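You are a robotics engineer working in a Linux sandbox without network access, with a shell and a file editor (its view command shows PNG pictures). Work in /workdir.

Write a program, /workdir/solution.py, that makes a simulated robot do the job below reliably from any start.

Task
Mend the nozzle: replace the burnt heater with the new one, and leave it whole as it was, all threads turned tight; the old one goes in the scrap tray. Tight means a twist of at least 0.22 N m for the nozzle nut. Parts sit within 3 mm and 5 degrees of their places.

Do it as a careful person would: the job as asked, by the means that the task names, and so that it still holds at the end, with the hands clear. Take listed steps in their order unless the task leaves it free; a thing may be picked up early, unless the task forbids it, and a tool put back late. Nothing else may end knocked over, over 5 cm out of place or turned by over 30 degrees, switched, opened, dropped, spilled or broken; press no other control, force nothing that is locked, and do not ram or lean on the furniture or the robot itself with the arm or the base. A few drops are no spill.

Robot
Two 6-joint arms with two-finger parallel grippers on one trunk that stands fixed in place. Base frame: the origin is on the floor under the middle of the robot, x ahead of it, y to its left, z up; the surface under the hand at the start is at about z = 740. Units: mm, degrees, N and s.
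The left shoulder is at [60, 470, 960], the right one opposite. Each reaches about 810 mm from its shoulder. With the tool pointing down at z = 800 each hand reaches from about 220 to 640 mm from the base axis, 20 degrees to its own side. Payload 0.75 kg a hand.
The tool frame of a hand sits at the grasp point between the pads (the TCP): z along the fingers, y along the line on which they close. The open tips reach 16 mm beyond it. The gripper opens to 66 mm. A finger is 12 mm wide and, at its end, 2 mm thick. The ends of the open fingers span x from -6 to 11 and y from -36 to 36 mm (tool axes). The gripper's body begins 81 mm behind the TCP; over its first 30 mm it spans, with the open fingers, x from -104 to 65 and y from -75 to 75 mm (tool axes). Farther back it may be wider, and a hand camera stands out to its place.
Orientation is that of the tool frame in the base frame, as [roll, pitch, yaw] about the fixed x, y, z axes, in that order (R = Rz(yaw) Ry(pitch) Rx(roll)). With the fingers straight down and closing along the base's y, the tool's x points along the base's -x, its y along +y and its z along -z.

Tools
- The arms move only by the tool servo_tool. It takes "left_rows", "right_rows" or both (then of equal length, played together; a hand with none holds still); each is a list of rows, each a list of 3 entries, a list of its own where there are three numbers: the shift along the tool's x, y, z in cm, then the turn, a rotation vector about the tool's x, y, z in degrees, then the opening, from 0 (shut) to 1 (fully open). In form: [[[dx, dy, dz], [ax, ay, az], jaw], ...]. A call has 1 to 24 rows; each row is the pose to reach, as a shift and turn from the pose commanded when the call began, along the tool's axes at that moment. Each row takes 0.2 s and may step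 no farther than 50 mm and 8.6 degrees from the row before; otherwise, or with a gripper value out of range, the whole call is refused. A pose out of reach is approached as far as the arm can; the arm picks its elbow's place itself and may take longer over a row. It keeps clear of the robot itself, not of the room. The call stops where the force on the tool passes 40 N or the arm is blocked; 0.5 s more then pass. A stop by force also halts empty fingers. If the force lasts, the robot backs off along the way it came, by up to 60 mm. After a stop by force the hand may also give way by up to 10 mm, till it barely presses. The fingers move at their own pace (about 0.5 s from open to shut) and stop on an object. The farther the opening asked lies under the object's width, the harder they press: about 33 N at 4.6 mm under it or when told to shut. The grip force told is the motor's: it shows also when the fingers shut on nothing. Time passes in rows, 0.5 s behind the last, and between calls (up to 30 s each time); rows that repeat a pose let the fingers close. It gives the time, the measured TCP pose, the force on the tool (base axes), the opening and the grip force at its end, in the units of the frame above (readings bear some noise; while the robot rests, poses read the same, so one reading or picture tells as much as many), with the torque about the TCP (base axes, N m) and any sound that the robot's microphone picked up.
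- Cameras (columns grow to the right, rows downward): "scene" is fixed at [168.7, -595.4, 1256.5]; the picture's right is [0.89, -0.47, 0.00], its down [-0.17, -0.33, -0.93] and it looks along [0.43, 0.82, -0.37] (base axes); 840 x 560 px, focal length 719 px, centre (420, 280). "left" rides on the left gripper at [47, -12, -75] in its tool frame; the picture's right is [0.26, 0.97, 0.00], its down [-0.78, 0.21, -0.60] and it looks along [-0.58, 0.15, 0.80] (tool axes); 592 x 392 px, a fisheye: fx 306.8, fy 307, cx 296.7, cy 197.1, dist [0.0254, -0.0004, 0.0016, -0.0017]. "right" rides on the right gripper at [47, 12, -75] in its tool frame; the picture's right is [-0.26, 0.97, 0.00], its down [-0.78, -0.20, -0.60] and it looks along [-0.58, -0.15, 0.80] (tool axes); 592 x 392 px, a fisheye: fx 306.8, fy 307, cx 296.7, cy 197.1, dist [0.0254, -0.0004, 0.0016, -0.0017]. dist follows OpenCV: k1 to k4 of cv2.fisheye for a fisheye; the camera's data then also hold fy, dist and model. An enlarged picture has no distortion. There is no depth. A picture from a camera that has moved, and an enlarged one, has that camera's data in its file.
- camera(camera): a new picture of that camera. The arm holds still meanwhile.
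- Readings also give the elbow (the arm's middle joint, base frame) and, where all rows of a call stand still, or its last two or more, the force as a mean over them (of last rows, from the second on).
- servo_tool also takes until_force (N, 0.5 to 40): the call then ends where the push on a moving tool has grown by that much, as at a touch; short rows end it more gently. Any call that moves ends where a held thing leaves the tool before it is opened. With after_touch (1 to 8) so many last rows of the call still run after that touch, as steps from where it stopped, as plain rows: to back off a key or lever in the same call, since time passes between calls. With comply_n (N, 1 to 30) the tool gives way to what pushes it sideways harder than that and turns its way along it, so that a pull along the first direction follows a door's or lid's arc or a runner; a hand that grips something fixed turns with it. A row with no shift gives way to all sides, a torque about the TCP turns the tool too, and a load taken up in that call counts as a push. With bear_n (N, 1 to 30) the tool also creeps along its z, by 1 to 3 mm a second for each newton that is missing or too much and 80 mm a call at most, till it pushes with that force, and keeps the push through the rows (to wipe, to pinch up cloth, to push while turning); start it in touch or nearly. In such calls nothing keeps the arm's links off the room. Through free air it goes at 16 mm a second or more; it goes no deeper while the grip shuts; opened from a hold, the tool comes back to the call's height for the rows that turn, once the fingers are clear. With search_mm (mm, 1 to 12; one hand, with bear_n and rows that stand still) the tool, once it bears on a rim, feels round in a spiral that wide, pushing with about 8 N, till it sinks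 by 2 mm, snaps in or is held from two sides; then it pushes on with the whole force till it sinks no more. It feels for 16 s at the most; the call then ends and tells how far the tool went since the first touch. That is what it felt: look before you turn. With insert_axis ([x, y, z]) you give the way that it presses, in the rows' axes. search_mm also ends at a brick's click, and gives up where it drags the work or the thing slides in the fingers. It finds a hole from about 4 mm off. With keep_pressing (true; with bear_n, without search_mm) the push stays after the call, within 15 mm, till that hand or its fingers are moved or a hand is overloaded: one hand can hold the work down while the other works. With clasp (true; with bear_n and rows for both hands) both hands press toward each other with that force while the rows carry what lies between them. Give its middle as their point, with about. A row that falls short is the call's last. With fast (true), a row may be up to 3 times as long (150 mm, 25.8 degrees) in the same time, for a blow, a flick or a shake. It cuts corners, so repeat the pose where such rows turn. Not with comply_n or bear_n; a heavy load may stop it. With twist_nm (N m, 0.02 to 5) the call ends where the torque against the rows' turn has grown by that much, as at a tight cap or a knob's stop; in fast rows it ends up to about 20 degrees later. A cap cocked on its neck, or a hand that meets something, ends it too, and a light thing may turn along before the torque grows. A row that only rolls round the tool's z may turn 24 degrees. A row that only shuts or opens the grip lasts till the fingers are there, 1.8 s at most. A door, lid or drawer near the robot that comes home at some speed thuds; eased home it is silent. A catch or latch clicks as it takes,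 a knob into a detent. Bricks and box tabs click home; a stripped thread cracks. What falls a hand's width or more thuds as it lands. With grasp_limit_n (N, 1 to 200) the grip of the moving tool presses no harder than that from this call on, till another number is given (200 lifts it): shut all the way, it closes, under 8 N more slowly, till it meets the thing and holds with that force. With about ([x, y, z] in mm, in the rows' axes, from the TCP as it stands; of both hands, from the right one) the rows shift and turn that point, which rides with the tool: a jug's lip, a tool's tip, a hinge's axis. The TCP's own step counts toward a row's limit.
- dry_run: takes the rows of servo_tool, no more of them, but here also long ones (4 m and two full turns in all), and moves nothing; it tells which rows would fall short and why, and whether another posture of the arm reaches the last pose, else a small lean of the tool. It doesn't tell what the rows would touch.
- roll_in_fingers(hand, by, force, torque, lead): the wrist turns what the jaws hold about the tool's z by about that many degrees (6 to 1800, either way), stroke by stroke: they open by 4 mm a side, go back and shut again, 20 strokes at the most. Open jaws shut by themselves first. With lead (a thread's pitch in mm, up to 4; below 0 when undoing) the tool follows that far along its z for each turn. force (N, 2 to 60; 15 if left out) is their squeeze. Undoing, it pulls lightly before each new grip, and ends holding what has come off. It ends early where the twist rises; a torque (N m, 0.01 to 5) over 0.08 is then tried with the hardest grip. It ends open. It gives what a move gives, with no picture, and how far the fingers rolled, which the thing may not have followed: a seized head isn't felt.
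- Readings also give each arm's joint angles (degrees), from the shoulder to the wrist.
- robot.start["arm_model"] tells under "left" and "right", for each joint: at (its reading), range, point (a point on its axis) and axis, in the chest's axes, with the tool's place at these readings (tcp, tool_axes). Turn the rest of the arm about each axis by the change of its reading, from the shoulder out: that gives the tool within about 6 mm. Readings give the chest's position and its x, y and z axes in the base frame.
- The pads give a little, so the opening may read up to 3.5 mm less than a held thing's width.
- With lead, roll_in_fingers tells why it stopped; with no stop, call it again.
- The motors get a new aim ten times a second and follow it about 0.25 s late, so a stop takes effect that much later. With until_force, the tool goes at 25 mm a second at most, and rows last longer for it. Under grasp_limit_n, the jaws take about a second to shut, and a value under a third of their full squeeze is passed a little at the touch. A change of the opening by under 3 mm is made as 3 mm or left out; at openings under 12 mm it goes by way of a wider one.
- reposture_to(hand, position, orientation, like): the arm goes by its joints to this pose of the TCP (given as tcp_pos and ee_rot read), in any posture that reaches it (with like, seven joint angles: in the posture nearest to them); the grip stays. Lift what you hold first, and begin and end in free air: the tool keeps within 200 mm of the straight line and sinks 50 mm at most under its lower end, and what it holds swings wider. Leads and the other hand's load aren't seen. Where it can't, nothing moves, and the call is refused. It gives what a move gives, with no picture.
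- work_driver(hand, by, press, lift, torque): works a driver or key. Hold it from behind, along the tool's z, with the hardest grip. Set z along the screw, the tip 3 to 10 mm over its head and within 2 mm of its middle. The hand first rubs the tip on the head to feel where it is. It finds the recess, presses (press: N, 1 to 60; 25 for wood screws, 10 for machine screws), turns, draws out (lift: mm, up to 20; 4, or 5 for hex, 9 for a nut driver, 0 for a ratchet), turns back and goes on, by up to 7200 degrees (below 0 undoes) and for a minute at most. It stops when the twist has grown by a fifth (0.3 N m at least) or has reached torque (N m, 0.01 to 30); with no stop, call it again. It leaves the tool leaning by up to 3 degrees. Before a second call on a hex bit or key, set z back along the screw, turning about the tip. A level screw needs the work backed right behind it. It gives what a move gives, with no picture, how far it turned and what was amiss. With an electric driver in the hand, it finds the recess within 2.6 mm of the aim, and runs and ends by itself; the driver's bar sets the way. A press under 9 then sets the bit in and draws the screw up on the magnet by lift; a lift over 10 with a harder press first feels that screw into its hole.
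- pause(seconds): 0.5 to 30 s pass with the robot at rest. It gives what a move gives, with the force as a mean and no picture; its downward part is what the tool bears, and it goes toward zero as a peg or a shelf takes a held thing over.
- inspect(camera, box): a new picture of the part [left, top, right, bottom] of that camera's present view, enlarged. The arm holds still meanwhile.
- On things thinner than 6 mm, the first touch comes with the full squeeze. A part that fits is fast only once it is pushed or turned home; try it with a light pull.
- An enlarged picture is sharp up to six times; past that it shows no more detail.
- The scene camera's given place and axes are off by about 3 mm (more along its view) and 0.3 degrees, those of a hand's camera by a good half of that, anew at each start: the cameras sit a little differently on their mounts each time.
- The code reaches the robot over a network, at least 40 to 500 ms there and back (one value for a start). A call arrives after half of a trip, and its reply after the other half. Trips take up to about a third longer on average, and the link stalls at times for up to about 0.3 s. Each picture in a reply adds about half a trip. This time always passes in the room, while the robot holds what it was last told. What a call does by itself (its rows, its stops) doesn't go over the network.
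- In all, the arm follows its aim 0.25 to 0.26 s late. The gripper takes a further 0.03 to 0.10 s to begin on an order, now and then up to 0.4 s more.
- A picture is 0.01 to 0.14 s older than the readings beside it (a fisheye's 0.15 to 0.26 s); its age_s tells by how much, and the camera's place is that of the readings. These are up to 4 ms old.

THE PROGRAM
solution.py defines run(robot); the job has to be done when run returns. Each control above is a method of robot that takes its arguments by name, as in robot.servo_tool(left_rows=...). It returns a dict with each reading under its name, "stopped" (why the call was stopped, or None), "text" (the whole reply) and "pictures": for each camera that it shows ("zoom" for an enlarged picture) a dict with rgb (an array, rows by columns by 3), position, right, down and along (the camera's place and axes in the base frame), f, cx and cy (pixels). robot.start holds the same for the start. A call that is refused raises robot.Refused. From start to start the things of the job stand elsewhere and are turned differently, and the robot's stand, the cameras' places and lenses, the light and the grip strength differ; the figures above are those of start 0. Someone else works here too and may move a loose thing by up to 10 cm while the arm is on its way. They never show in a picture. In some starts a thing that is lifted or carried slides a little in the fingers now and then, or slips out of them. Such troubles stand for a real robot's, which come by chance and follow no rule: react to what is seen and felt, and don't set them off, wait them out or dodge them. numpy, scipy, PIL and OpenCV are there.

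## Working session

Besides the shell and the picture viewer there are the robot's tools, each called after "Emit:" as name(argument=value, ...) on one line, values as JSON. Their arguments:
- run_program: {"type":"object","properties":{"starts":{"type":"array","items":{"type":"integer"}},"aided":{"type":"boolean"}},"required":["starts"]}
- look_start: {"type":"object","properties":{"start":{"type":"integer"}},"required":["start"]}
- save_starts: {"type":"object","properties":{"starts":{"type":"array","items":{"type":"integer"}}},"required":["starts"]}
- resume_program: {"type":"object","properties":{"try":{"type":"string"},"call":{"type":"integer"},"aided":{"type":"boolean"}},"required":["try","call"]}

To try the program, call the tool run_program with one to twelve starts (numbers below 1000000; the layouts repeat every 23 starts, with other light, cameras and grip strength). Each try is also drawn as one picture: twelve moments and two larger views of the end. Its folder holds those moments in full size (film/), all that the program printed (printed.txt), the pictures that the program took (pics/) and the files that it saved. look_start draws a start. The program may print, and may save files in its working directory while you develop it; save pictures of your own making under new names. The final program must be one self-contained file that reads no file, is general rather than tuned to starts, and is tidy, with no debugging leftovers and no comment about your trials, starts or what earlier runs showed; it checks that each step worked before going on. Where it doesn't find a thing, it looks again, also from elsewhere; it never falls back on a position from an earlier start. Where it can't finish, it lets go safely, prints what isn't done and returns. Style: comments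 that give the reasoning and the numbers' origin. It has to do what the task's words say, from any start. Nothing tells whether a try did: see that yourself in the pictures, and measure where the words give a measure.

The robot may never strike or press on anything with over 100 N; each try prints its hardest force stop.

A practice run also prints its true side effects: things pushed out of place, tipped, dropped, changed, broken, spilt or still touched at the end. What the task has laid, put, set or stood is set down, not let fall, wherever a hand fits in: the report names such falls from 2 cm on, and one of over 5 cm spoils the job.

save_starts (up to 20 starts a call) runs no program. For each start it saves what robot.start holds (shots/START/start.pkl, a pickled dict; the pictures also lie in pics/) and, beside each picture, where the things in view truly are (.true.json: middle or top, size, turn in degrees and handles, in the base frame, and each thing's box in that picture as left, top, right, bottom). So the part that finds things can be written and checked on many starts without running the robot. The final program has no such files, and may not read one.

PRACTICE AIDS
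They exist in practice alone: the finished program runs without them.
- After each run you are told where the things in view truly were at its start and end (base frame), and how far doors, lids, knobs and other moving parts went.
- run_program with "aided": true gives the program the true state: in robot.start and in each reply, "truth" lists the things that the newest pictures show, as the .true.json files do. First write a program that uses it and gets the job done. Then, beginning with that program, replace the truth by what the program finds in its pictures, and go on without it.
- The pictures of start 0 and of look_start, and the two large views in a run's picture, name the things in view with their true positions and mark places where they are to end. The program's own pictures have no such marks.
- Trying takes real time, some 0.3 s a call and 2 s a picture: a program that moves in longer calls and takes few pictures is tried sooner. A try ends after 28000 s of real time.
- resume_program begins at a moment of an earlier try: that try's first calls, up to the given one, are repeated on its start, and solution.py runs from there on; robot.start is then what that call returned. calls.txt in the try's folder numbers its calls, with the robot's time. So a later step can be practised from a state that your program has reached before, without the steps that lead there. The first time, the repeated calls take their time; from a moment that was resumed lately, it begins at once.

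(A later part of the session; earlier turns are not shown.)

```bash
cd /workdir && cat src/c_arm.py && cat dev/hooks.py && cat dev/e13.py
```

```text
# ---------------------------------------------------------------- arm

UPPER, FORE, HAND = 305.8, 300.0, 200.0  # link lengths from the arm model; HAND is wrist to TCP
REACH = 588.0  # shoulder to wrist; the robot stops following a little beyond this
# Joint ranges (waist, shoulder, elbow, forearm roll, wrist pitch, wrist roll) with some margin;
# the wrist pitch also keeps clear of the stretched wrist and of the hand meeting the forearm.
RANGE = np.array([[-120, -45, 20, -100, 15, -165], [120, 79, 150, 100, 106, 165]])
# Command minus reading for a joint that is falling (first row) or rising: friction and weight.
# They hold with the wrist 420 mm out; the shoulder's 2.2 degrees between the two are 20 mm at the hand.
LAG = np.array([[-0.09, -2.45, -0.78, -0.08, -0.15, -0.1], [0.14, -0.2, 0.05, 0.08, 0.22, 0.1]])
STILL = np.array([0.02, 0.07, 0.04, 0.05, 0.05, 0.2])  # joint steps too small to be worth making
DOWN = np.diag([-1.0, 1.0, -1.0])  # fingers down, camera on the -x side
FULL_OPENING = 66.0


def hand_turn(heading, tilt):
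    """Fingers down, then leaning by `tilt` toward the compass heading; the camera is behind them."""
    return turn(Z, heading) @ DOWN @ turn(Y, -tilt)


def finger_hulls(opening):
    """Both fingers in the tool frame, as wedges traced from the hand camera's pictures."""
    sections = ((17, -3, 9, 4), (-45, -12, 28, 26), (-62, -14, 34, 32))  # z, x from, x to, thickness
    return [np.array([(x, side * (opening / 2 + y), z) for z, low, high, thick in sections
                      for x in (low, high) for y in (0, thick)], float) for side in (1, -1)]


# The gripper's body as the description gives it, the camera, and the way up to the wrist.
HAND_HULL = np.array([(x, y, z) for x in np.linspace(-104, 65, 8) for y in np.linspace(-75, 75, 7) for z in (-81, -111)]
                     + [(47 + x, y, -70) for x in (-20, 20) for y in (-32, 0, 32)]
                     + [(x, y, z) for x in (-55, 0, 55) for y in (-45, 0, 45) for z in (-140, -170, -200, -230)], float)


def eased(count):
    """Shares of a way for `count` rows, starting and ending gently."""
    return (1 - np.cos(np.pi * np.arange(1, count + 1) / count)) / 2


def row_count(a, b, pace):
    """Rows for an eased move whose fastest row goes `pace` mm or a sixth as many degrees."""
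    return max(1, int(np.ceil(1.57 * max(np.linalg.norm(b.p - a.p), 6 * np.linalg.norm(rotvec(b.R @ a.R.T))) / pace)))


class Arm:
    """One arm with its gripper and camera.

    reading is the pose that the motors report, pose the true one as last calibrated, and
    command the pose last asked for, from which the robot counts the rows of a call.  The robot
    doesn't tell its command, so that is only an estimate while the arm is not in_step.
    """

    def __init__(self, robot, side):
        self.robot, self.side = robot, side
        self.shoulder = np.add(robot.start["chest position"], robot.start["arm_model"][side]["point"][1])
        self.error = Pose(np.zeros(3))  # true against read pose, in axes that turn with the waist
        self.calibrated = False
        self.jaw, self.held = 1.0, None
        self.barred = []  # poses on the way to which the arm was stopped
        self.note(robot.start)
        self.command, self.in_step = self.neutral(), False
        self.lens = Camera(robot.start["pictures"][side]).moved(self.reading.inverse())

    def note(self, reply):
        rotation = Rotation.from_euler("xyz", reply[self.side + "_ee_rot"], degrees=True)
        self.reading = Pose(reply[self.side + "_tcp_pos"], rotation.as_matrix())
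        self.opening = reply[self.side + "_opening"]
        self.twist = self.reading.axis @ reply[self.side + "_torque"]
        self.posture = list(reply[self.side + "_joint angles"])

    # Geometry

    def joints(self, pose):
        wrist = pose.p - HAND * pose.axis - self.shoulder
        bend = np.arccos(np.clip((wrist @ wrist - UPPER ** 2 - FORE ** 2) / (2 * UPPER * FORE), -1, 1))
        lean = (np.arctan2(np.hypot(wrist[0], wrist[1]), wrist[2])
                - np.arctan2(FORE * np.sin(bend), UPPER + FORE * np.cos(bend)))
        m = (turn(Z, bearing(wrist)) @ turn(Y, np.degrees(lean + bend))).T @ pose.R
        return np.r_[bearing(wrist), np.degrees([lean, bend, np.arctan2(m[1, 2], m[0, 2]), np.arccos(m[2, 2]),
                                                 np.arctan2(m[2, 1], -m[2, 0])])]

    def pose_at(self, joints):
        pose = Pose(self.shoulder)
        for angle, axis, length in zip(joints, (Z, Y, Y, Z, Y, Z), (0, UPPER, FORE, 0, HAND, 0)):
            pose = pose @ Pose(np.zeros(3), turn(axis, angle)) @ Pose(length * Z)
        return pose

    def heading(self, point):
        return bearing(point - self.shoulder)

    def as_true(self, pose):
        waist = turn(Z, self.heading(pose.p))
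        return Pose(pose.p + waist @ self.error.p, waist @ self.error.R @ waist.T @ pose.R)

    def as_read(self, pose):
        waist = turn(Z, self.heading(pose.p - turn(Z, self.heading(pose.p)) @ self.error.p))
        return Pose(pose.p - waist @ self.error.p, waist @ self.error.R.T @ waist.T @ pose.R)

    @property
    def pose(self):
        return self.as_true(self.reading)

    def correct(self, motion):
        """Take it that the hand truly is where this motion brings its supposed pose."""
        true, waist = motion @ self.pose, turn(Z, self.heading(self.reading.p))
        self.error = Pose(waist.T @ (true.p - self.reading.p), waist.T @ true.R @ self.reading.R.T @ waist)
        self.calibrated = True

    def stretch(self, pose):
        return np.linalg.norm(pose.p - HAND * pose.axis - self.shoulder)

    def reaches(self, pose, spare):
        """Whether the arm gets to a pose with so many millimetres, and a fifth as many degrees, to spare."""
        read = self.as_read(pose)
        joints = self.joints(read)
        return min(REACH - self.stretch(read), *5 * (joints - RANGE[0]), *5 * (RANGE[1] - joints)) > spare

    def shuns(self, pose):
        return any(np.linalg.norm(pose.p - other.p) < 90 and np.linalg.norm(rotvec(pose.R @ other.R.T)) < 8
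                   for other in self.barred)

    def aim(self, pose):
        """Joint angles for a true pose, short of their stops; beyond its reach the hand leans outward."""
        read = self.as_read(pose)
        across = turn(Z, self.heading(read.p)) @ -Y
        for _ in range(200):
            if self.stretch(read) < REACH:
                return np.clip(self.joints(read), RANGE[0] - 8, RANGE[1] + 8)
            read = read.turned(turn(across, 0.2), read.p)
        raise Trouble("a pose is out of reach")

    def fingers(self):
        return [self.pose(hull) for hull in finger_hulls(self.opening)]

    def load(self):
        """The held part where it is in the room."""
        return Body(self.held.shape, self.pose @ self.held.pose)

    def holds(self):
        """Whether the opening fits the held part.  The pads give, so it reads about 1 mm under the width."""
        return self.held is not None and abs(self.opening - (2 * self.held.shape.radius - 1)) < 2.5

    # Motion

    def call(self, rows, end, **options):
        """Play rows that end at the command `end`; returns why they were stopped, if they were."""
        try:
            reply = self.robot.servo_tool(**{self.side + "_rows": rows}, **options)
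        except self.robot.Refused as refusal:
            raise Trouble(f"the {self.side} arm refused a move: {refusal}") from refusal
        self.note(reply)
        self.command = end
        fell_short = [line for line in reply["text"].splitlines() if "out of reach" in line]
        stopped = reply["stopped"] or " ".join(fell_short) or None
        if stopped:  # the robot has put its command back to about where the hand got
            self.command, self.in_step = self.neutral(), False
        return stopped

    def rows(self, commands):
        shifts = [self.command.inverse() @ pose for pose in commands]
        return [[(shift.p / 10).tolist(), rotvec(shift.R).tolist(), self.jaw] for shift in shifts]

    def is_allowed(self, pose):
        """Whether the robot, which keeps its hands off its own body, would follow the commands for a pose."""
        aim = self.aim(pose)
        rows = self.rows([self.pose_at(aim + lag) for lag in self.lags(aim)])
        return "fall short" not in self.robot.dry_run(**{self.side + "_rows": rows})["text"]

    def get_in_step(self):
        """Ask outright for the pose that the hand is at, so that the robot's command is known again."""
        pose = self.neutral()
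        angles = Rotation.from_matrix(pose.R).as_euler("xyz", degrees=True)
        with contextlib.suppress(self.robot.Refused):  # too near to things; the estimate must do till later
            reply = self.robot.reposture_to(hand=self.side, position=pose.p.tolist(), orientation=angles.tolist(),
                                            like=self.posture)
            self.note(reply)
            self.command, self.in_step = pose, not reply["stopped"]

    def send(self, commands):
        steps = [self.command]
        for pose in commands:  # no row may go over 50 mm or 8.6 degrees
            last, count = steps[-1], row_count(steps[-1], pose, 75)
            steps += [last.towards(pose, (k + 1) / count) for k in range(count)]
        for first in range(1, len(steps), 24):
            part = steps[first:first + 24]
            stopped = self.call(self.rows(part), part[-1])
            if stopped:
                if "held thing" not in stopped:
                    self.barred.append(self.as_true(commands[-1]))
                raise Trouble(f"the {self.side} arm did not get there ({stopped})")

    def lags(self, joints):
        """The farther out the wrist is, the more the shoulder has to lift and the more the arm sags."""
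        out = np.sin(np.radians([joints[1], joints[1] + joints[2]])) @ [UPPER, FORE]
        lag = LAG.copy()
        lag[0, 1] += np.interp(out, [300, 420, 590], [0.85, 0, -0.25])
        lag[1, 1] += np.interp(out, [300, 420, 590], [0.15, 0, -0.25])
        lag[1, 2] += np.interp(out, [480, 590], [0, -0.25])
        return lag

    def neutral(self):
        """The command in the middle of the friction, at which the hand stays and pushes on nothing."""
        at = self.joints(self.reading)
        return self.pose_at(at + self.lags(at).mean(0))

    def follow(self, aims):
        """Run through joint angles, each joint led by the lag that belongs to its direction."""
        at = self.joints(self.reading)
        lag, commands = self.joints(self.command) - at, []
        for aim in aims:
            moving = np.abs(aim - at) > STILL
            lag = np.where(moving, np.where(aim > at, *self.lags(aim)[::-1]), lag)
            if not commands:  # take up the friction first, so that all joints start together
                commands.append(at + lag)
            at = np.where(moving, aim, at)
            commands.append(at + lag)
        self.send([self.pose_at(joints) for joints in commands + commands[-1:]])

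    def line(self, start, goal, pace):
        return [self.aim(start.towards(goal, share)) for share in eased(row_count(start, goal, pace))]

    def move(self, *goals, pace=18.0):
        """Go through true poses in straight lines."""
        self.follow([aim for a, b in zip((self.pose, *goals), goals) for aim in self.line(a, b, pace)])

    def settle(self, goal, within):
        """Come down on a pose till the hand is within so many millimetres of it sideways.

        Most of a miss is chance, so the hand mainly tries again; only what the tries have
        in common is offset, soonest in height.  The waist alone can be nudged reliably.
        """
        waist, misses, trim = turn(Z, self.heading(goal.p)), [], np.zeros(3)
        for _ in range(7):
            miss = waist.T @ (goal.p - self.pose.p)
            if abs(miss[2]) < 2 and np.hypot(miss[0], miss[1]) < within:
                return
            if abs(miss[2]) < 2 and abs(miss[0]) < 0.8 * within:
                self.move(self.pose.shifted(miss[1] * waist @ Y))
                continue
            aim = goal.shifted(waist @ trim)
            self.move(*([aim] if miss[2] < -8 else [aim.shifted(10 * Z), aim]), pace=8)
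            misses.append(waist.T @ (aim.p - self.pose.p))
            if misses[-1][2] < -9:  # in free air the hand ends at most 4 mm over its aim
                raise Trouble("something is in the way of the hand")
            trim = np.sum(misses, axis=0) / (len(misses) + np.array([2, 2, 0.5]))

    def press(self, goal, depth):
        """Lower the hand to `depth` mm under a pose; how far above that pose it was held up.

        The soft arm pushes with about 0.8 N for each millimetre that it falls short.
        """
        self.move(goal.shifted(-depth * Z), pace=6)
        return self.pose.p[2] - goal.p[2]

    def relax(self):
        self.send([self.neutral()])

    def set_jaw(self, opening, **options):
        """Four rows last long enough for a gripper that begins half a second late."""
        self.jaw = min(1.0, opening / FULL_OPENING)
        self.call([[[0, 0, 0], [0, 0, 0], self.jaw]] * 4, self.command, **options)

    def roll(self, degrees, advance=0.0, pace=23.5, **options):
        """Turn the wrist alone, clockwise as seen from behind, and advance along the fingers.

        Returns why it was stopped, if it was.
        """
        count = int(np.ceil(abs(degrees) / pace))
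        for first in range(0, count, 24):
            shares = np.arange(1, min(24, count - first) + 1) / count
            rows = [[[0, 0, advance / 10 * share], [0, 0, degrees * share], self.jaw] for share in shares]
            end = self.command @ Pose(advance * shares[-1] * Z, turn(Z, degrees * shares[-1]))
            stopped = self.call(rows, end, **options)
            if stopped:  # at a twist, the robot puts back only the roll of its command
                self.command = self.pose_at([*self.joints(end)[:5], self.joints(self.reading)[5]])
                return stopped
        return None

    # Pictures

    def view(self, points=None, margin=0.0):
        """A picture by the hand's camera, enlarged to these points if any, with the fingers masked."""
        if points is None:
            picture = self.robot.camera(camera=self.side)["pictures"][self.side]
        else:
            box = self.lens.moved(self.pose).box(points, margin)
            picture = self.robot.inspect(camera=self.side, box=box)["pictures"]["zoom"]
        view = View(picture)
        self.reading = view.pose @ self.lens.pose.inverse()  # the joints may have crept since the last reply
        return view.moved(self.pose @ self.reading.inverse()).masked(self.fingers())


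# ---- development hooks
import sys, pickle, hashlib
from PIL import Image
np.set_printoptions(precision=2, suppress=True, linewidth=200)
_LOG = open('log.txt', 'w'); _S = dict(n=0, t=0.0, calls=0)
def _fmt(a): return ' '.join(f'{x:.2f}' if isinstance(x, (float, np.floating)) else str(x) for x in a)
def log(*a): _LOG.write(f"[{_S['t']:.0f}s #{_S['calls']}] " + _fmt(a) + '\n'); _LOG.flush()
def note(*a): log('NOTE', *a)
def angle_between(a, b): return np.degrees(np.arccos(np.clip(a @ b, -1, 1)))
_best_fit = best_fit
def best_fit(view, guesses, slack, leeway, needed=0.3):
    body, support = _best_fit(view, guesses, slack, leeway, needed)
    _S['n'] += 1; who = sys._getframe(1).f_code.co_name + '<' + sys._getframe(2).f_code.co_name
    im = draw(view, [body]); cv2.putText(im, f"{_S['n']} {who} {support:.2f}", (4, 18), 0, .6, (255, 255, 0), 2)
    Image.fromarray(im).save(f"f{_S['n']:03d}.jpg", quality=88)
    if body is not None: log(f"fit f{_S['n']:03d}", who, body.shape.name, float(support), body.pose.p, 'axis', np.degrees(body.pose.axis[:2]), 'share', float(visible_outline(view, body)[3].sum()))
    if body is not None: pickle.dump(dict(md5=hashlib.md5(view.rgb.tobytes()).hexdigest(), pose=(view.pose.p, view.pose.R), blind=cv2.imencode('.png', view.blind)[1], shape=body.shape.name, solids=[vars(x) for x in body.shape.solids], guesses=[(g.pose.p, g.pose.R) for g in guesses], slack=slack, leeway=leeway, needed=needed, who=who, result=(body.pose.p, body.pose.R, support)), open(f"f{_S['n']:03d}.pkl", 'wb'))
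    else: log(f"fit f{_S['n']:03d}", who, None)
    return body, support
_correct = Arm.correct
def correct(self, motion):
    a = self.pose; _correct(self, motion); w = turn(Z, -self.heading(a.p))
    log('  corrected by', w @ (self.pose.p - a.p), w @ rotvec(motion.R), 'error', self.error.p, rotvec(self.error.R))
Arm.correct = correct
_follow = Arm.follow; _DATA = open('lag.txt', 'w')
def follow(self, aims):
    at = self.joints(self.reading); way = np.zeros(6)
    for aim in aims:
        mv = np.abs(aim - at) > STILL; way = np.where(mv, np.sign(aim - at), way); at = np.where(mv, aim, at)
    _follow(self, aims); g = self.pose_at(aims[-1]); w = turn(Z, -self.heading(g.p)); q = self.joints(self.reading)
    who = sys._getframe(2).f_code.co_name + '<' + sys._getframe(3).f_code.co_name
    log('  follow', who, len(aims), 'at', self.pose.p, 'miss', w @ (g.p - self.reading.p), 'way', way.astype(int), 'lag', self.joints(self.command) - q)
    print(who, self.side, self.held.shape.name.replace(' ', '_') if self.held else '-', len(aims), *np.round(np.r_[q, way, self.joints(self.command) - q, w @ (g.p - self.reading.p)], 3), file=_DATA, flush=True)
Arm.follow = follow
_ml = Bench.measure_load
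def measure_load(self):
    arm = self.arm; a = arm.held; _ml(self); h = arm.held
    log('  held', h.pose(GRIP_HEIGHT[h.shape] * Z), 'axis', np.degrees(np.arcsin(h.pose.axis[:2])), 'was', a.pose(GRIP_HEIGHT[h.shape] * Z), np.degrees(np.arcsin(a.pose.axis[:2])), 'opening', arm.opening)
Bench.measure_load = measure_load
class _Spy:
    def __init__(s, robot): s._r = robot
    def __getattr__(s, k):
        f = getattr(s._r, k)
        if k in ('start', 'Refused'): return f
        def g(**kw):
            r = f(**kw); _S['calls'] += 1; _S['t'] = r.get('clock', _S['t'])
            if r.get('stopped'): log('STOPPED', r['stopped'], [l for l in r['text'].split('\n') if 'force' in l or 'opening' in l or 'sound' in l or 'heard' in l])
            elif any(w in r.get('text', '') for w in ('sound', 'heard', 'thud', 'click', 'crack', 'short')): log('TEXT', [l for l in r['text'].split('\n') if any(w in l for w in ('sound', 'heard', 'thud', 'click', 'crack', 'short'))])
            return r
        return g
_run = run
def run(robot):
    _run(_Spy(robot)); log('END')
_enter = Clutter.enter
def enter(self, view):
    _enter(self, view); _S['c'] = _S.get('c', 0) + 1
    pickle.dump(dict(rgb=cv2.imencode('.png', view.rgb)[1], blind=cv2.imencode('.png', view.blind)[1], pose=(view.pose.p, view.pose.R), size=view.size, focal=view.focal, centre=view.centre, fisheye=view.fisheye, first=self.__dict__.setdefault('n', _S['c'])), open(f"c{_S['c']:03d}.pkl", 'wb'))
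    log('chart', _S['c'], 'cells', int((self.gaps == 0).sum()))
Clutter.enter = enter


# random mishaps in the whole job
_C = dict(rng=None, plan=None, left=4, k=0)
_take = Handling.take
def take(self, body, grip, line):
    if _C['rng'] is None: _C['rng'] = np.random.default_rng(int(np.asarray(self.robot.start['pictures']['scene']['rgb']).astype(np.int64).sum()))
    rng = _C['rng']; _C['plan'] = None; _C['k'] = 0
    if _C['left'] and is_upright(body) and rng.random() < 0.55:
        _C['left'] -= 1
        _C['plan'] = ('slide', rng.uniform(0.5, 0.95)) if rng.random() < 0.3 else ('drop', rng.choice([1, 1, 2, 2, 2, 2, 3, 4]), rng.uniform(0.1, 1))
    _C['job'] = self
    _take(self, body, grip, line)
Handling.take = take
_send = Arm.send
def send(self, commands):
    plan = _C['plan']
    if plan and self.holds() and self.jaw == 0 and len(commands) > 1:
        k = _C['k']; _C['k'] += 1; shape = self.held.shape
        if plan[0] == 'slide':
            _C['plan'] = None; by = plan[1] * (shape.height - GRIP_HEIGHT[shape] + 15)
            note('INJECT slide', shape.name, by)
            self.set_jaw(2 * shape.radius + 6); self.move(self.pose.shifted(by * Z), pace=8); self.set_jaw(0)
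            return
        if k == plan[1]:
            _C['plan'] = None
            _send(self, commands[:max(1, int(plan[2] * len(commands)))])
            note('INJECT drop', shape.name, self.load().pose.p - _C['job'].base.p)
            self.set_jaw(2 * shape.radius + 8); self.set_jaw(0)
            raise Trouble('injected')
    _send(self, commands)
Arm.send = send
```

```bash
cd /workdir && cat src/a_geometry.py
```

```text
"""Replace the burnt heater of the hot-runner nozzle.

The nozzle is a stack on a bolted post: ring, heater, cover tube, copper tip, nut.
The tip's collar (17 mm) is slimmer than the thread (20 mm) that heater and cover must
pass anyway, so the tip stays in its seat.  The order is: nut off, cover off, old heater
to the tray, new heater on, cover on, nut on and tight.

The arms are soft and read some millimetres and degrees wrong, while the fits leave about
1 mm.  So every part is measured by fitting its known outline to a picture, the bolted
base serves as the yardstick for the arm, and the joints' friction is offset in each move.

Units: mm, N, N m; angles in degrees unless a name says otherwise.
"""
import collections
import contextlib
import copy
import functools
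import itertools

import cv2
import numpy as np
from scipy.spatial import KDTree
from scipy.spatial.transform import Rotation

TABLE = 740.0  # height of the work top, from the robot's description
MIDDLE = np.array([500, 0, TABLE])  # of what the arms can reach
DECK_FRONT = 180.0  # the robot stands on a deck that juts out over the table as far as this
X, Y, Z = np.eye(3)


class Trouble(Exception):
    """A step did not work; the text says what was seen or felt."""


class Missing(Trouble):
    """No camera shows a thing from anywhere, so that trying again is of no use."""


class Stuck(Trouble):
    """A part does not come off the post at a light pull."""


@contextlib.contextmanager
def another_try():
    """Tell of a trouble and go on to the next round of the loop that this stands in."""
    try:
        yield
    except Missing:
        raise
    except Trouble as trouble:
        print(f"Trying again, since {trouble}.")
        note("TROUBLE", trouble)


# ---------------------------------------------------------------- poses

def turn(axis, degrees):
    """Rotation matrix about a unit axis."""
    return Rotation.from_rotvec(np.radians(degrees) * np.asarray(axis, float)).as_matrix()


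def rotvec(matrix):
    """Rotation vector of a matrix, in degrees."""
    return Rotation.from_matrix(matrix).as_rotvec(degrees=True)


def swing(a, b):
    """The smallest rotation that takes unit vector a to unit vector b."""
    normal = np.cross(a, b)
    size = np.linalg.norm(normal)
    if size < 1e-9:
        return np.eye(3) if a @ b > 0 else turn(X, 180)
    return turn(normal / size, np.degrees(np.arctan2(size, a @ b)))


def bearing(vector):
    """Direction of a vector seen from above."""
    return np.degrees(np.arctan2(vector[1], vector[0]))


def is_by_deck(points):
    """Within 80 mm of the deck the table lies in its shadow, and the open hand has no room to turn."""
    return points[..., 0] < DECK_FRONT + 80


class Pose:
    """A rigid frame: origin p, axes in the columns of R."""

    def __init__(self, p, R=None):
        self.p = np.array(p, float)
        self.R = np.eye(3) if R is None else np.array(R, float)

    def __matmul__(self, other):
        return Pose(self(other.p), self.R @ other.R)

    def __call__(self, points):
        return np.asarray(points, float) @ self.R.T + self.p

    def inverse(self):
        return Pose(-self.R.T @ self.p, self.R.T)

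    def shifted(self, step):
        return Pose(self.p + step, self.R)

    def turned(self, rotation, about):
        return Pose(about + rotation @ (self.p - about), rotation @ self.R)

    def towards(self, other, share):
        step = Rotation.from_rotvec(share * rotvec(other.R @ self.R.T), degrees=True)
        return Pose(self.p + share * (other.p - self.p), step.as_matrix() @ self.R)

    @property
    def axis(self):
        return self.R[:, 2]


# ---------------------------------------------------------------- shapes

class Solid:
    """An upright cylinder (half = radius) or box (half = two half widths) on a shape's axis.

    trust weighs its edges in a fit; colour names the test that its surface should pass.
    """

    def __init__(self, half, low, high, trust=1.0, colour=None):
        self.round = np.isscalar(half)
        self.half = np.array([half, half] if self.round else half, float)
        self.low, self.high, self.trust, self.colour = low, high, trust, colour

    def hides(self, points, eye):
        """Which of the points have this solid between themselves and the eye."""
        skin = 0.15  # points on the solid's own surface must stay visible
        way = eye - points
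        way = np.where(np.abs(way) < 1e-9, 1e-9, way)
        first = (np.r_[-self.half, self.low] + skin - points) / way
        last = (np.r_[self.half, self.high] - skin - points) / way
        enter = np.maximum(np.minimum(first, last).max(1), 0)
        leave = np.minimum(np.maximum(first, last).min(1), 1)
        if self.round:
            a = (way[:, :2] ** 2).sum(1)
            b = (points[:, :2] * way[:, :2]).sum(1)
            c = (points[:, :2] ** 2).sum(1) - (self.half[0] - skin) ** 2
            root = np.sqrt(np.maximum(b * b - a * c, 0))
            enter, leave = np.maximum(enter, (-b - root) / a), np.minimum(leave, (root - b) / a)
        return enter < leave

    def distance(self, points):
        """Distance of points from the solid, negative inside."""
        if self.round:
            sides = [np.hypot(points[:, 0], points[:, 1]) - self.half[0]]
        else:
            sides = list((np.abs(points[:, :2]) - self.half).T)
        gaps = np.array(sides + [np.maximum(self.low - points[:, 2], points[:, 2] - self.high)])
        return np.linalg.norm(np.maximum(gaps, 0), axis=0) + np.minimum(gaps.max(0), 0)

    def hull(self, margin=0.0):
        """Points round the lower rim, then round the upper one, that span the solid."""
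        rim = circle_points(1, 0, 0.4)[0][:, :2] if self.round else [(1, 1), (-1, 1), (-1, -1), (1, -1)]
        return np.array([[*(self.half + margin) * xy, z]
                         for z in (self.low - margin, self.high + margin) for xy in rim])

    def edges(self, eye, step):
        """Rims and side outlines as seen from the eye: a list of (points, tangents)."""
        if not self.round:
            c = self.hull()
            return [line_points(c[k + i], c[k + (i + 1) % 4], step) for k in (0, 4) for i in range(4)]
        radius, away = self.half[0], np.hypot(eye[0], eye[1])
        found = [circle_points(radius, z, step) for z in (self.low, self.high)]
        if away > 1.02 * radius:
            for side in (1, -1):
                foot = radius * turn(Z, bearing(eye) + side * np.degrees(np.arccos(radius / away))) @ X
                found.append(line_points(foot + self.low * Z, foot + self.high * Z, step))
        return found

    def surface(self, eye):
        """The colour of the faces that are turned to the eye, and some points on them."""
        if self.round and abs(eye[2]) > 6 * (np.hypot(eye[0], eye[1]) - self.half[0]):  # seen end on
            return ("flat steel" if self.colour == "steel" else self.colour,
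                    circle_points(self.half[0] - 1.5, self.high if eye[2] > 0 else self.low, 8)[0])
        if self.round:
            return self.colour, np.array([self.half[0] * turn(Z, bearing(eye) + a) @ X + z * Z for a in (-45, 0, 45)
                                          for z in np.linspace(self.low, self.high, 6)[1:-1]])
        return self.colour, np.array([[i * self.half[0], j * self.half[1], self.high]
                                      for i in (-0.8, 0, 0.8) for j in (-0.8, -0.4, 0, 0.4, 0.8)])


def line_points(a, b, step):
    length = np.linalg.norm(b - a)
    count = max(1, int(length / step))
    return a + np.outer((np.arange(count) + 0.5) / count, b - a), np.tile((b - a) / length, (count, 1))


def circle_points(radius, z, step):
    a = np.linspace(0, 2 * np.pi, max(12, int(2 * np.pi * radius / step)), endpoint=False)
    return (np.c_[radius * np.cos(a), radius * np.sin(a), np.full(len(a), z)],
            np.c_[-np.sin(a), np.cos(a), np.zeros(len(a))])


class Shape:
    """Solids on one axis, origin at the foot; rims are further circular edges as (radius, z).

    mouth is the radius of the opening in the top, through which rims in the bore can be seen.
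    """

    def __init__(self, name, solids, rims=(), mouth=0.0):
        self.name, self.solids, self.rims, self.mouth = name, solids, rims, mouth
        self.radius = max(s.half.max() for s in solids)
        self.height = max([s.high for s in solids] + [z for _, z in rims])
        self.round = all(s.round for s in solids)

    def hides(self, points, eye):
        return np.any([s.hides(points, eye) for s in self.solids], axis=0)

    def outline(self, eye, step):
        """Visible edge points with their tangents and weights; all in the shape's frame."""
        pieces = [(p, t, s.trust) for s in self.solids for p, t in s.edges(eye, step)]
        pieces += [(*circle_points(radius, z, step), 1.0) for radius, z in self.rims]
        points = np.concatenate([p for p, _, _ in pieces])
        tangents = np.concatenate([t for _, t, _ in pieces])
        weights = np.concatenate([np.full(len(p), w) for p, _, w in pieces])
        seen = ~self.hides(points, eye)
        if eye[2] > self.height:
            at_top = points + (eye - points) * (self.height - points[:, 2:]) / (eye[2] - points[:, 2:])
            seen |= np.hypot(at_top[:, 0], at_top[:, 1]) < self.mouth
        return points[seen], tangents[seen], weights[seen]

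    def swatches(self, eye):
        """(colour, visible surface points) for each solid with a telling colour."""
        patches = [s.surface(eye) for s in self.solids if s.colour]
        return [(colour, points[~self.hides(points, eye)]) for colour, points in patches]


class Tray(Shape):
    """Its long straight edges let a fit slide, so it is also asked that the red ends at each wall."""

    def swatches(self, eye):
        box, outside = self.solids[0], []
        for out, along in ((X, Y), (-X, Y), (Y, X), (-Y, X)):
            wall = box.half @ np.abs(out[:2])
            height = box.low if eye @ out > wall else box.high  # where the sight line passes clear of the wall
            outside.append(("not red", (wall + 10) * out + np.outer(range(-40, 41, 20), along) + height * Z))
        return super().swatches(eye) + outside


# Sizes are those at which the edges show in enlarged pictures, chamfers and windings included.
HEATER_RIMS = [(12.3, 62), (11.3, 61), (12.3, 0)]
NEW_HEATER = Shape("new heater", [Solid(15.15, 0.5, 62, colour="brass")], HEATER_RIMS, 12.3)
OLD_HEATER = Shape("burnt heater", [Solid(15.15, 0.5, 62, colour="burnt")], HEATER_RIMS, 12.3)
COVER = Shape("cover tube", [Solid(19.1, 0.3, 67, colour="steel")], [(11.2, 67), (19.1, 63.7), (16.1, 0), (17.1, 0)])
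NUT = Shape("nozzle nut", [Solid(17.05, 0.3, 24.85, colour="dark")], [(5.8, 25), (17.1, 22), (10.25, 0), (11.5, 0)])
HEATERS = (NEW_HEATER, OLD_HEATER)  # both ends of a heater are alike
TRAY = Tray("scrap tray", [Solid((60, 80), 0, 35, colour="red")])
TRAY_FLOOR = 4.0

# Heights on the nozzle, above the table, measured in pictures like the sizes.
RING_TOP, POST_TOP, THREAD_TOP, COLLAR_TOP, TIP_TOP = 52.0, 117.0, 131.5, 140.0, 155.0
NUT_SEAT = RING_TOP + COVER.height
PITCH, THREAD_TURNS = 1.5, 4.0  # the nut rises by 6 mm in four turns, and is then free
NUT_FREE = NUT_SEAT + PITCH * THREAD_TURNS
# Plate, block, neck, ring, post, thread and the tip's collar and cone.  The ring has some play
# and the thread shows many edges, so they count for less in a fit.
BASE = [Solid((44.65, 69.7), 0.5, 11.5, colour="dark"), Solid((29.5, 33.9), 11.5, 29.5, 0.5), Solid(25, 29.5, 42, 0.5),
        Solid(22.1, 42, RING_TOP, 0.3), Solid(11, RING_TOP, POST_TOP - 1.5),
        Solid(9.8, POST_TOP - 1.5, THREAD_TOP, 0.3), Solid(8.5, THREAD_TOP, COLLAR_TOP - 0.3),
        Solid(5, COLLAR_TOP - 0.3, 144, 0.2), Solid(2.5, 144, TIP_TOP - 2, 0.0)]


def nozzle_shape(stack, coloured=False):
    """The nozzle with the given parts on it; stack maps each part to the height of its foot.

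    Without their colours it still fits when another part has come on top.
    """
    parts = [Solid(s.radius, z, z + s.height, 1.0 if s is NUT else 0.2, s.solids[0].colour if coloured else None)
             for s, z in stack.items()]
    return Shape("nozzle", BASE + parts)


class Body:
    """A shape at a pose in the room."""

    def __init__(self, shape, pose):
        self.shape, self.pose = shape, pose

    @property
    def middle(self):
        return self.pose(Z * self.shape.height / 2)

    def shifted(self, step):
        return Body(self.shape, self.pose.shifted(step))

    def turned(self, rotation):
        return Body(self.shape, self.pose.turned(rotation, self.middle))

    def flipped(self):
        return self.turned(turn(self.pose.R @ X, 180))

    def distance(self, points):
        local = self.pose.inverse()(points)
        return np.min([s.distance(local) for s in self.shape.solids], axis=0)

    def hulls(self, margin=0.0):
        return [self.pose(s.hull(margin)) for s in self.shape.solids]

    def points(self):
        return np.concatenate(self.hulls())
```

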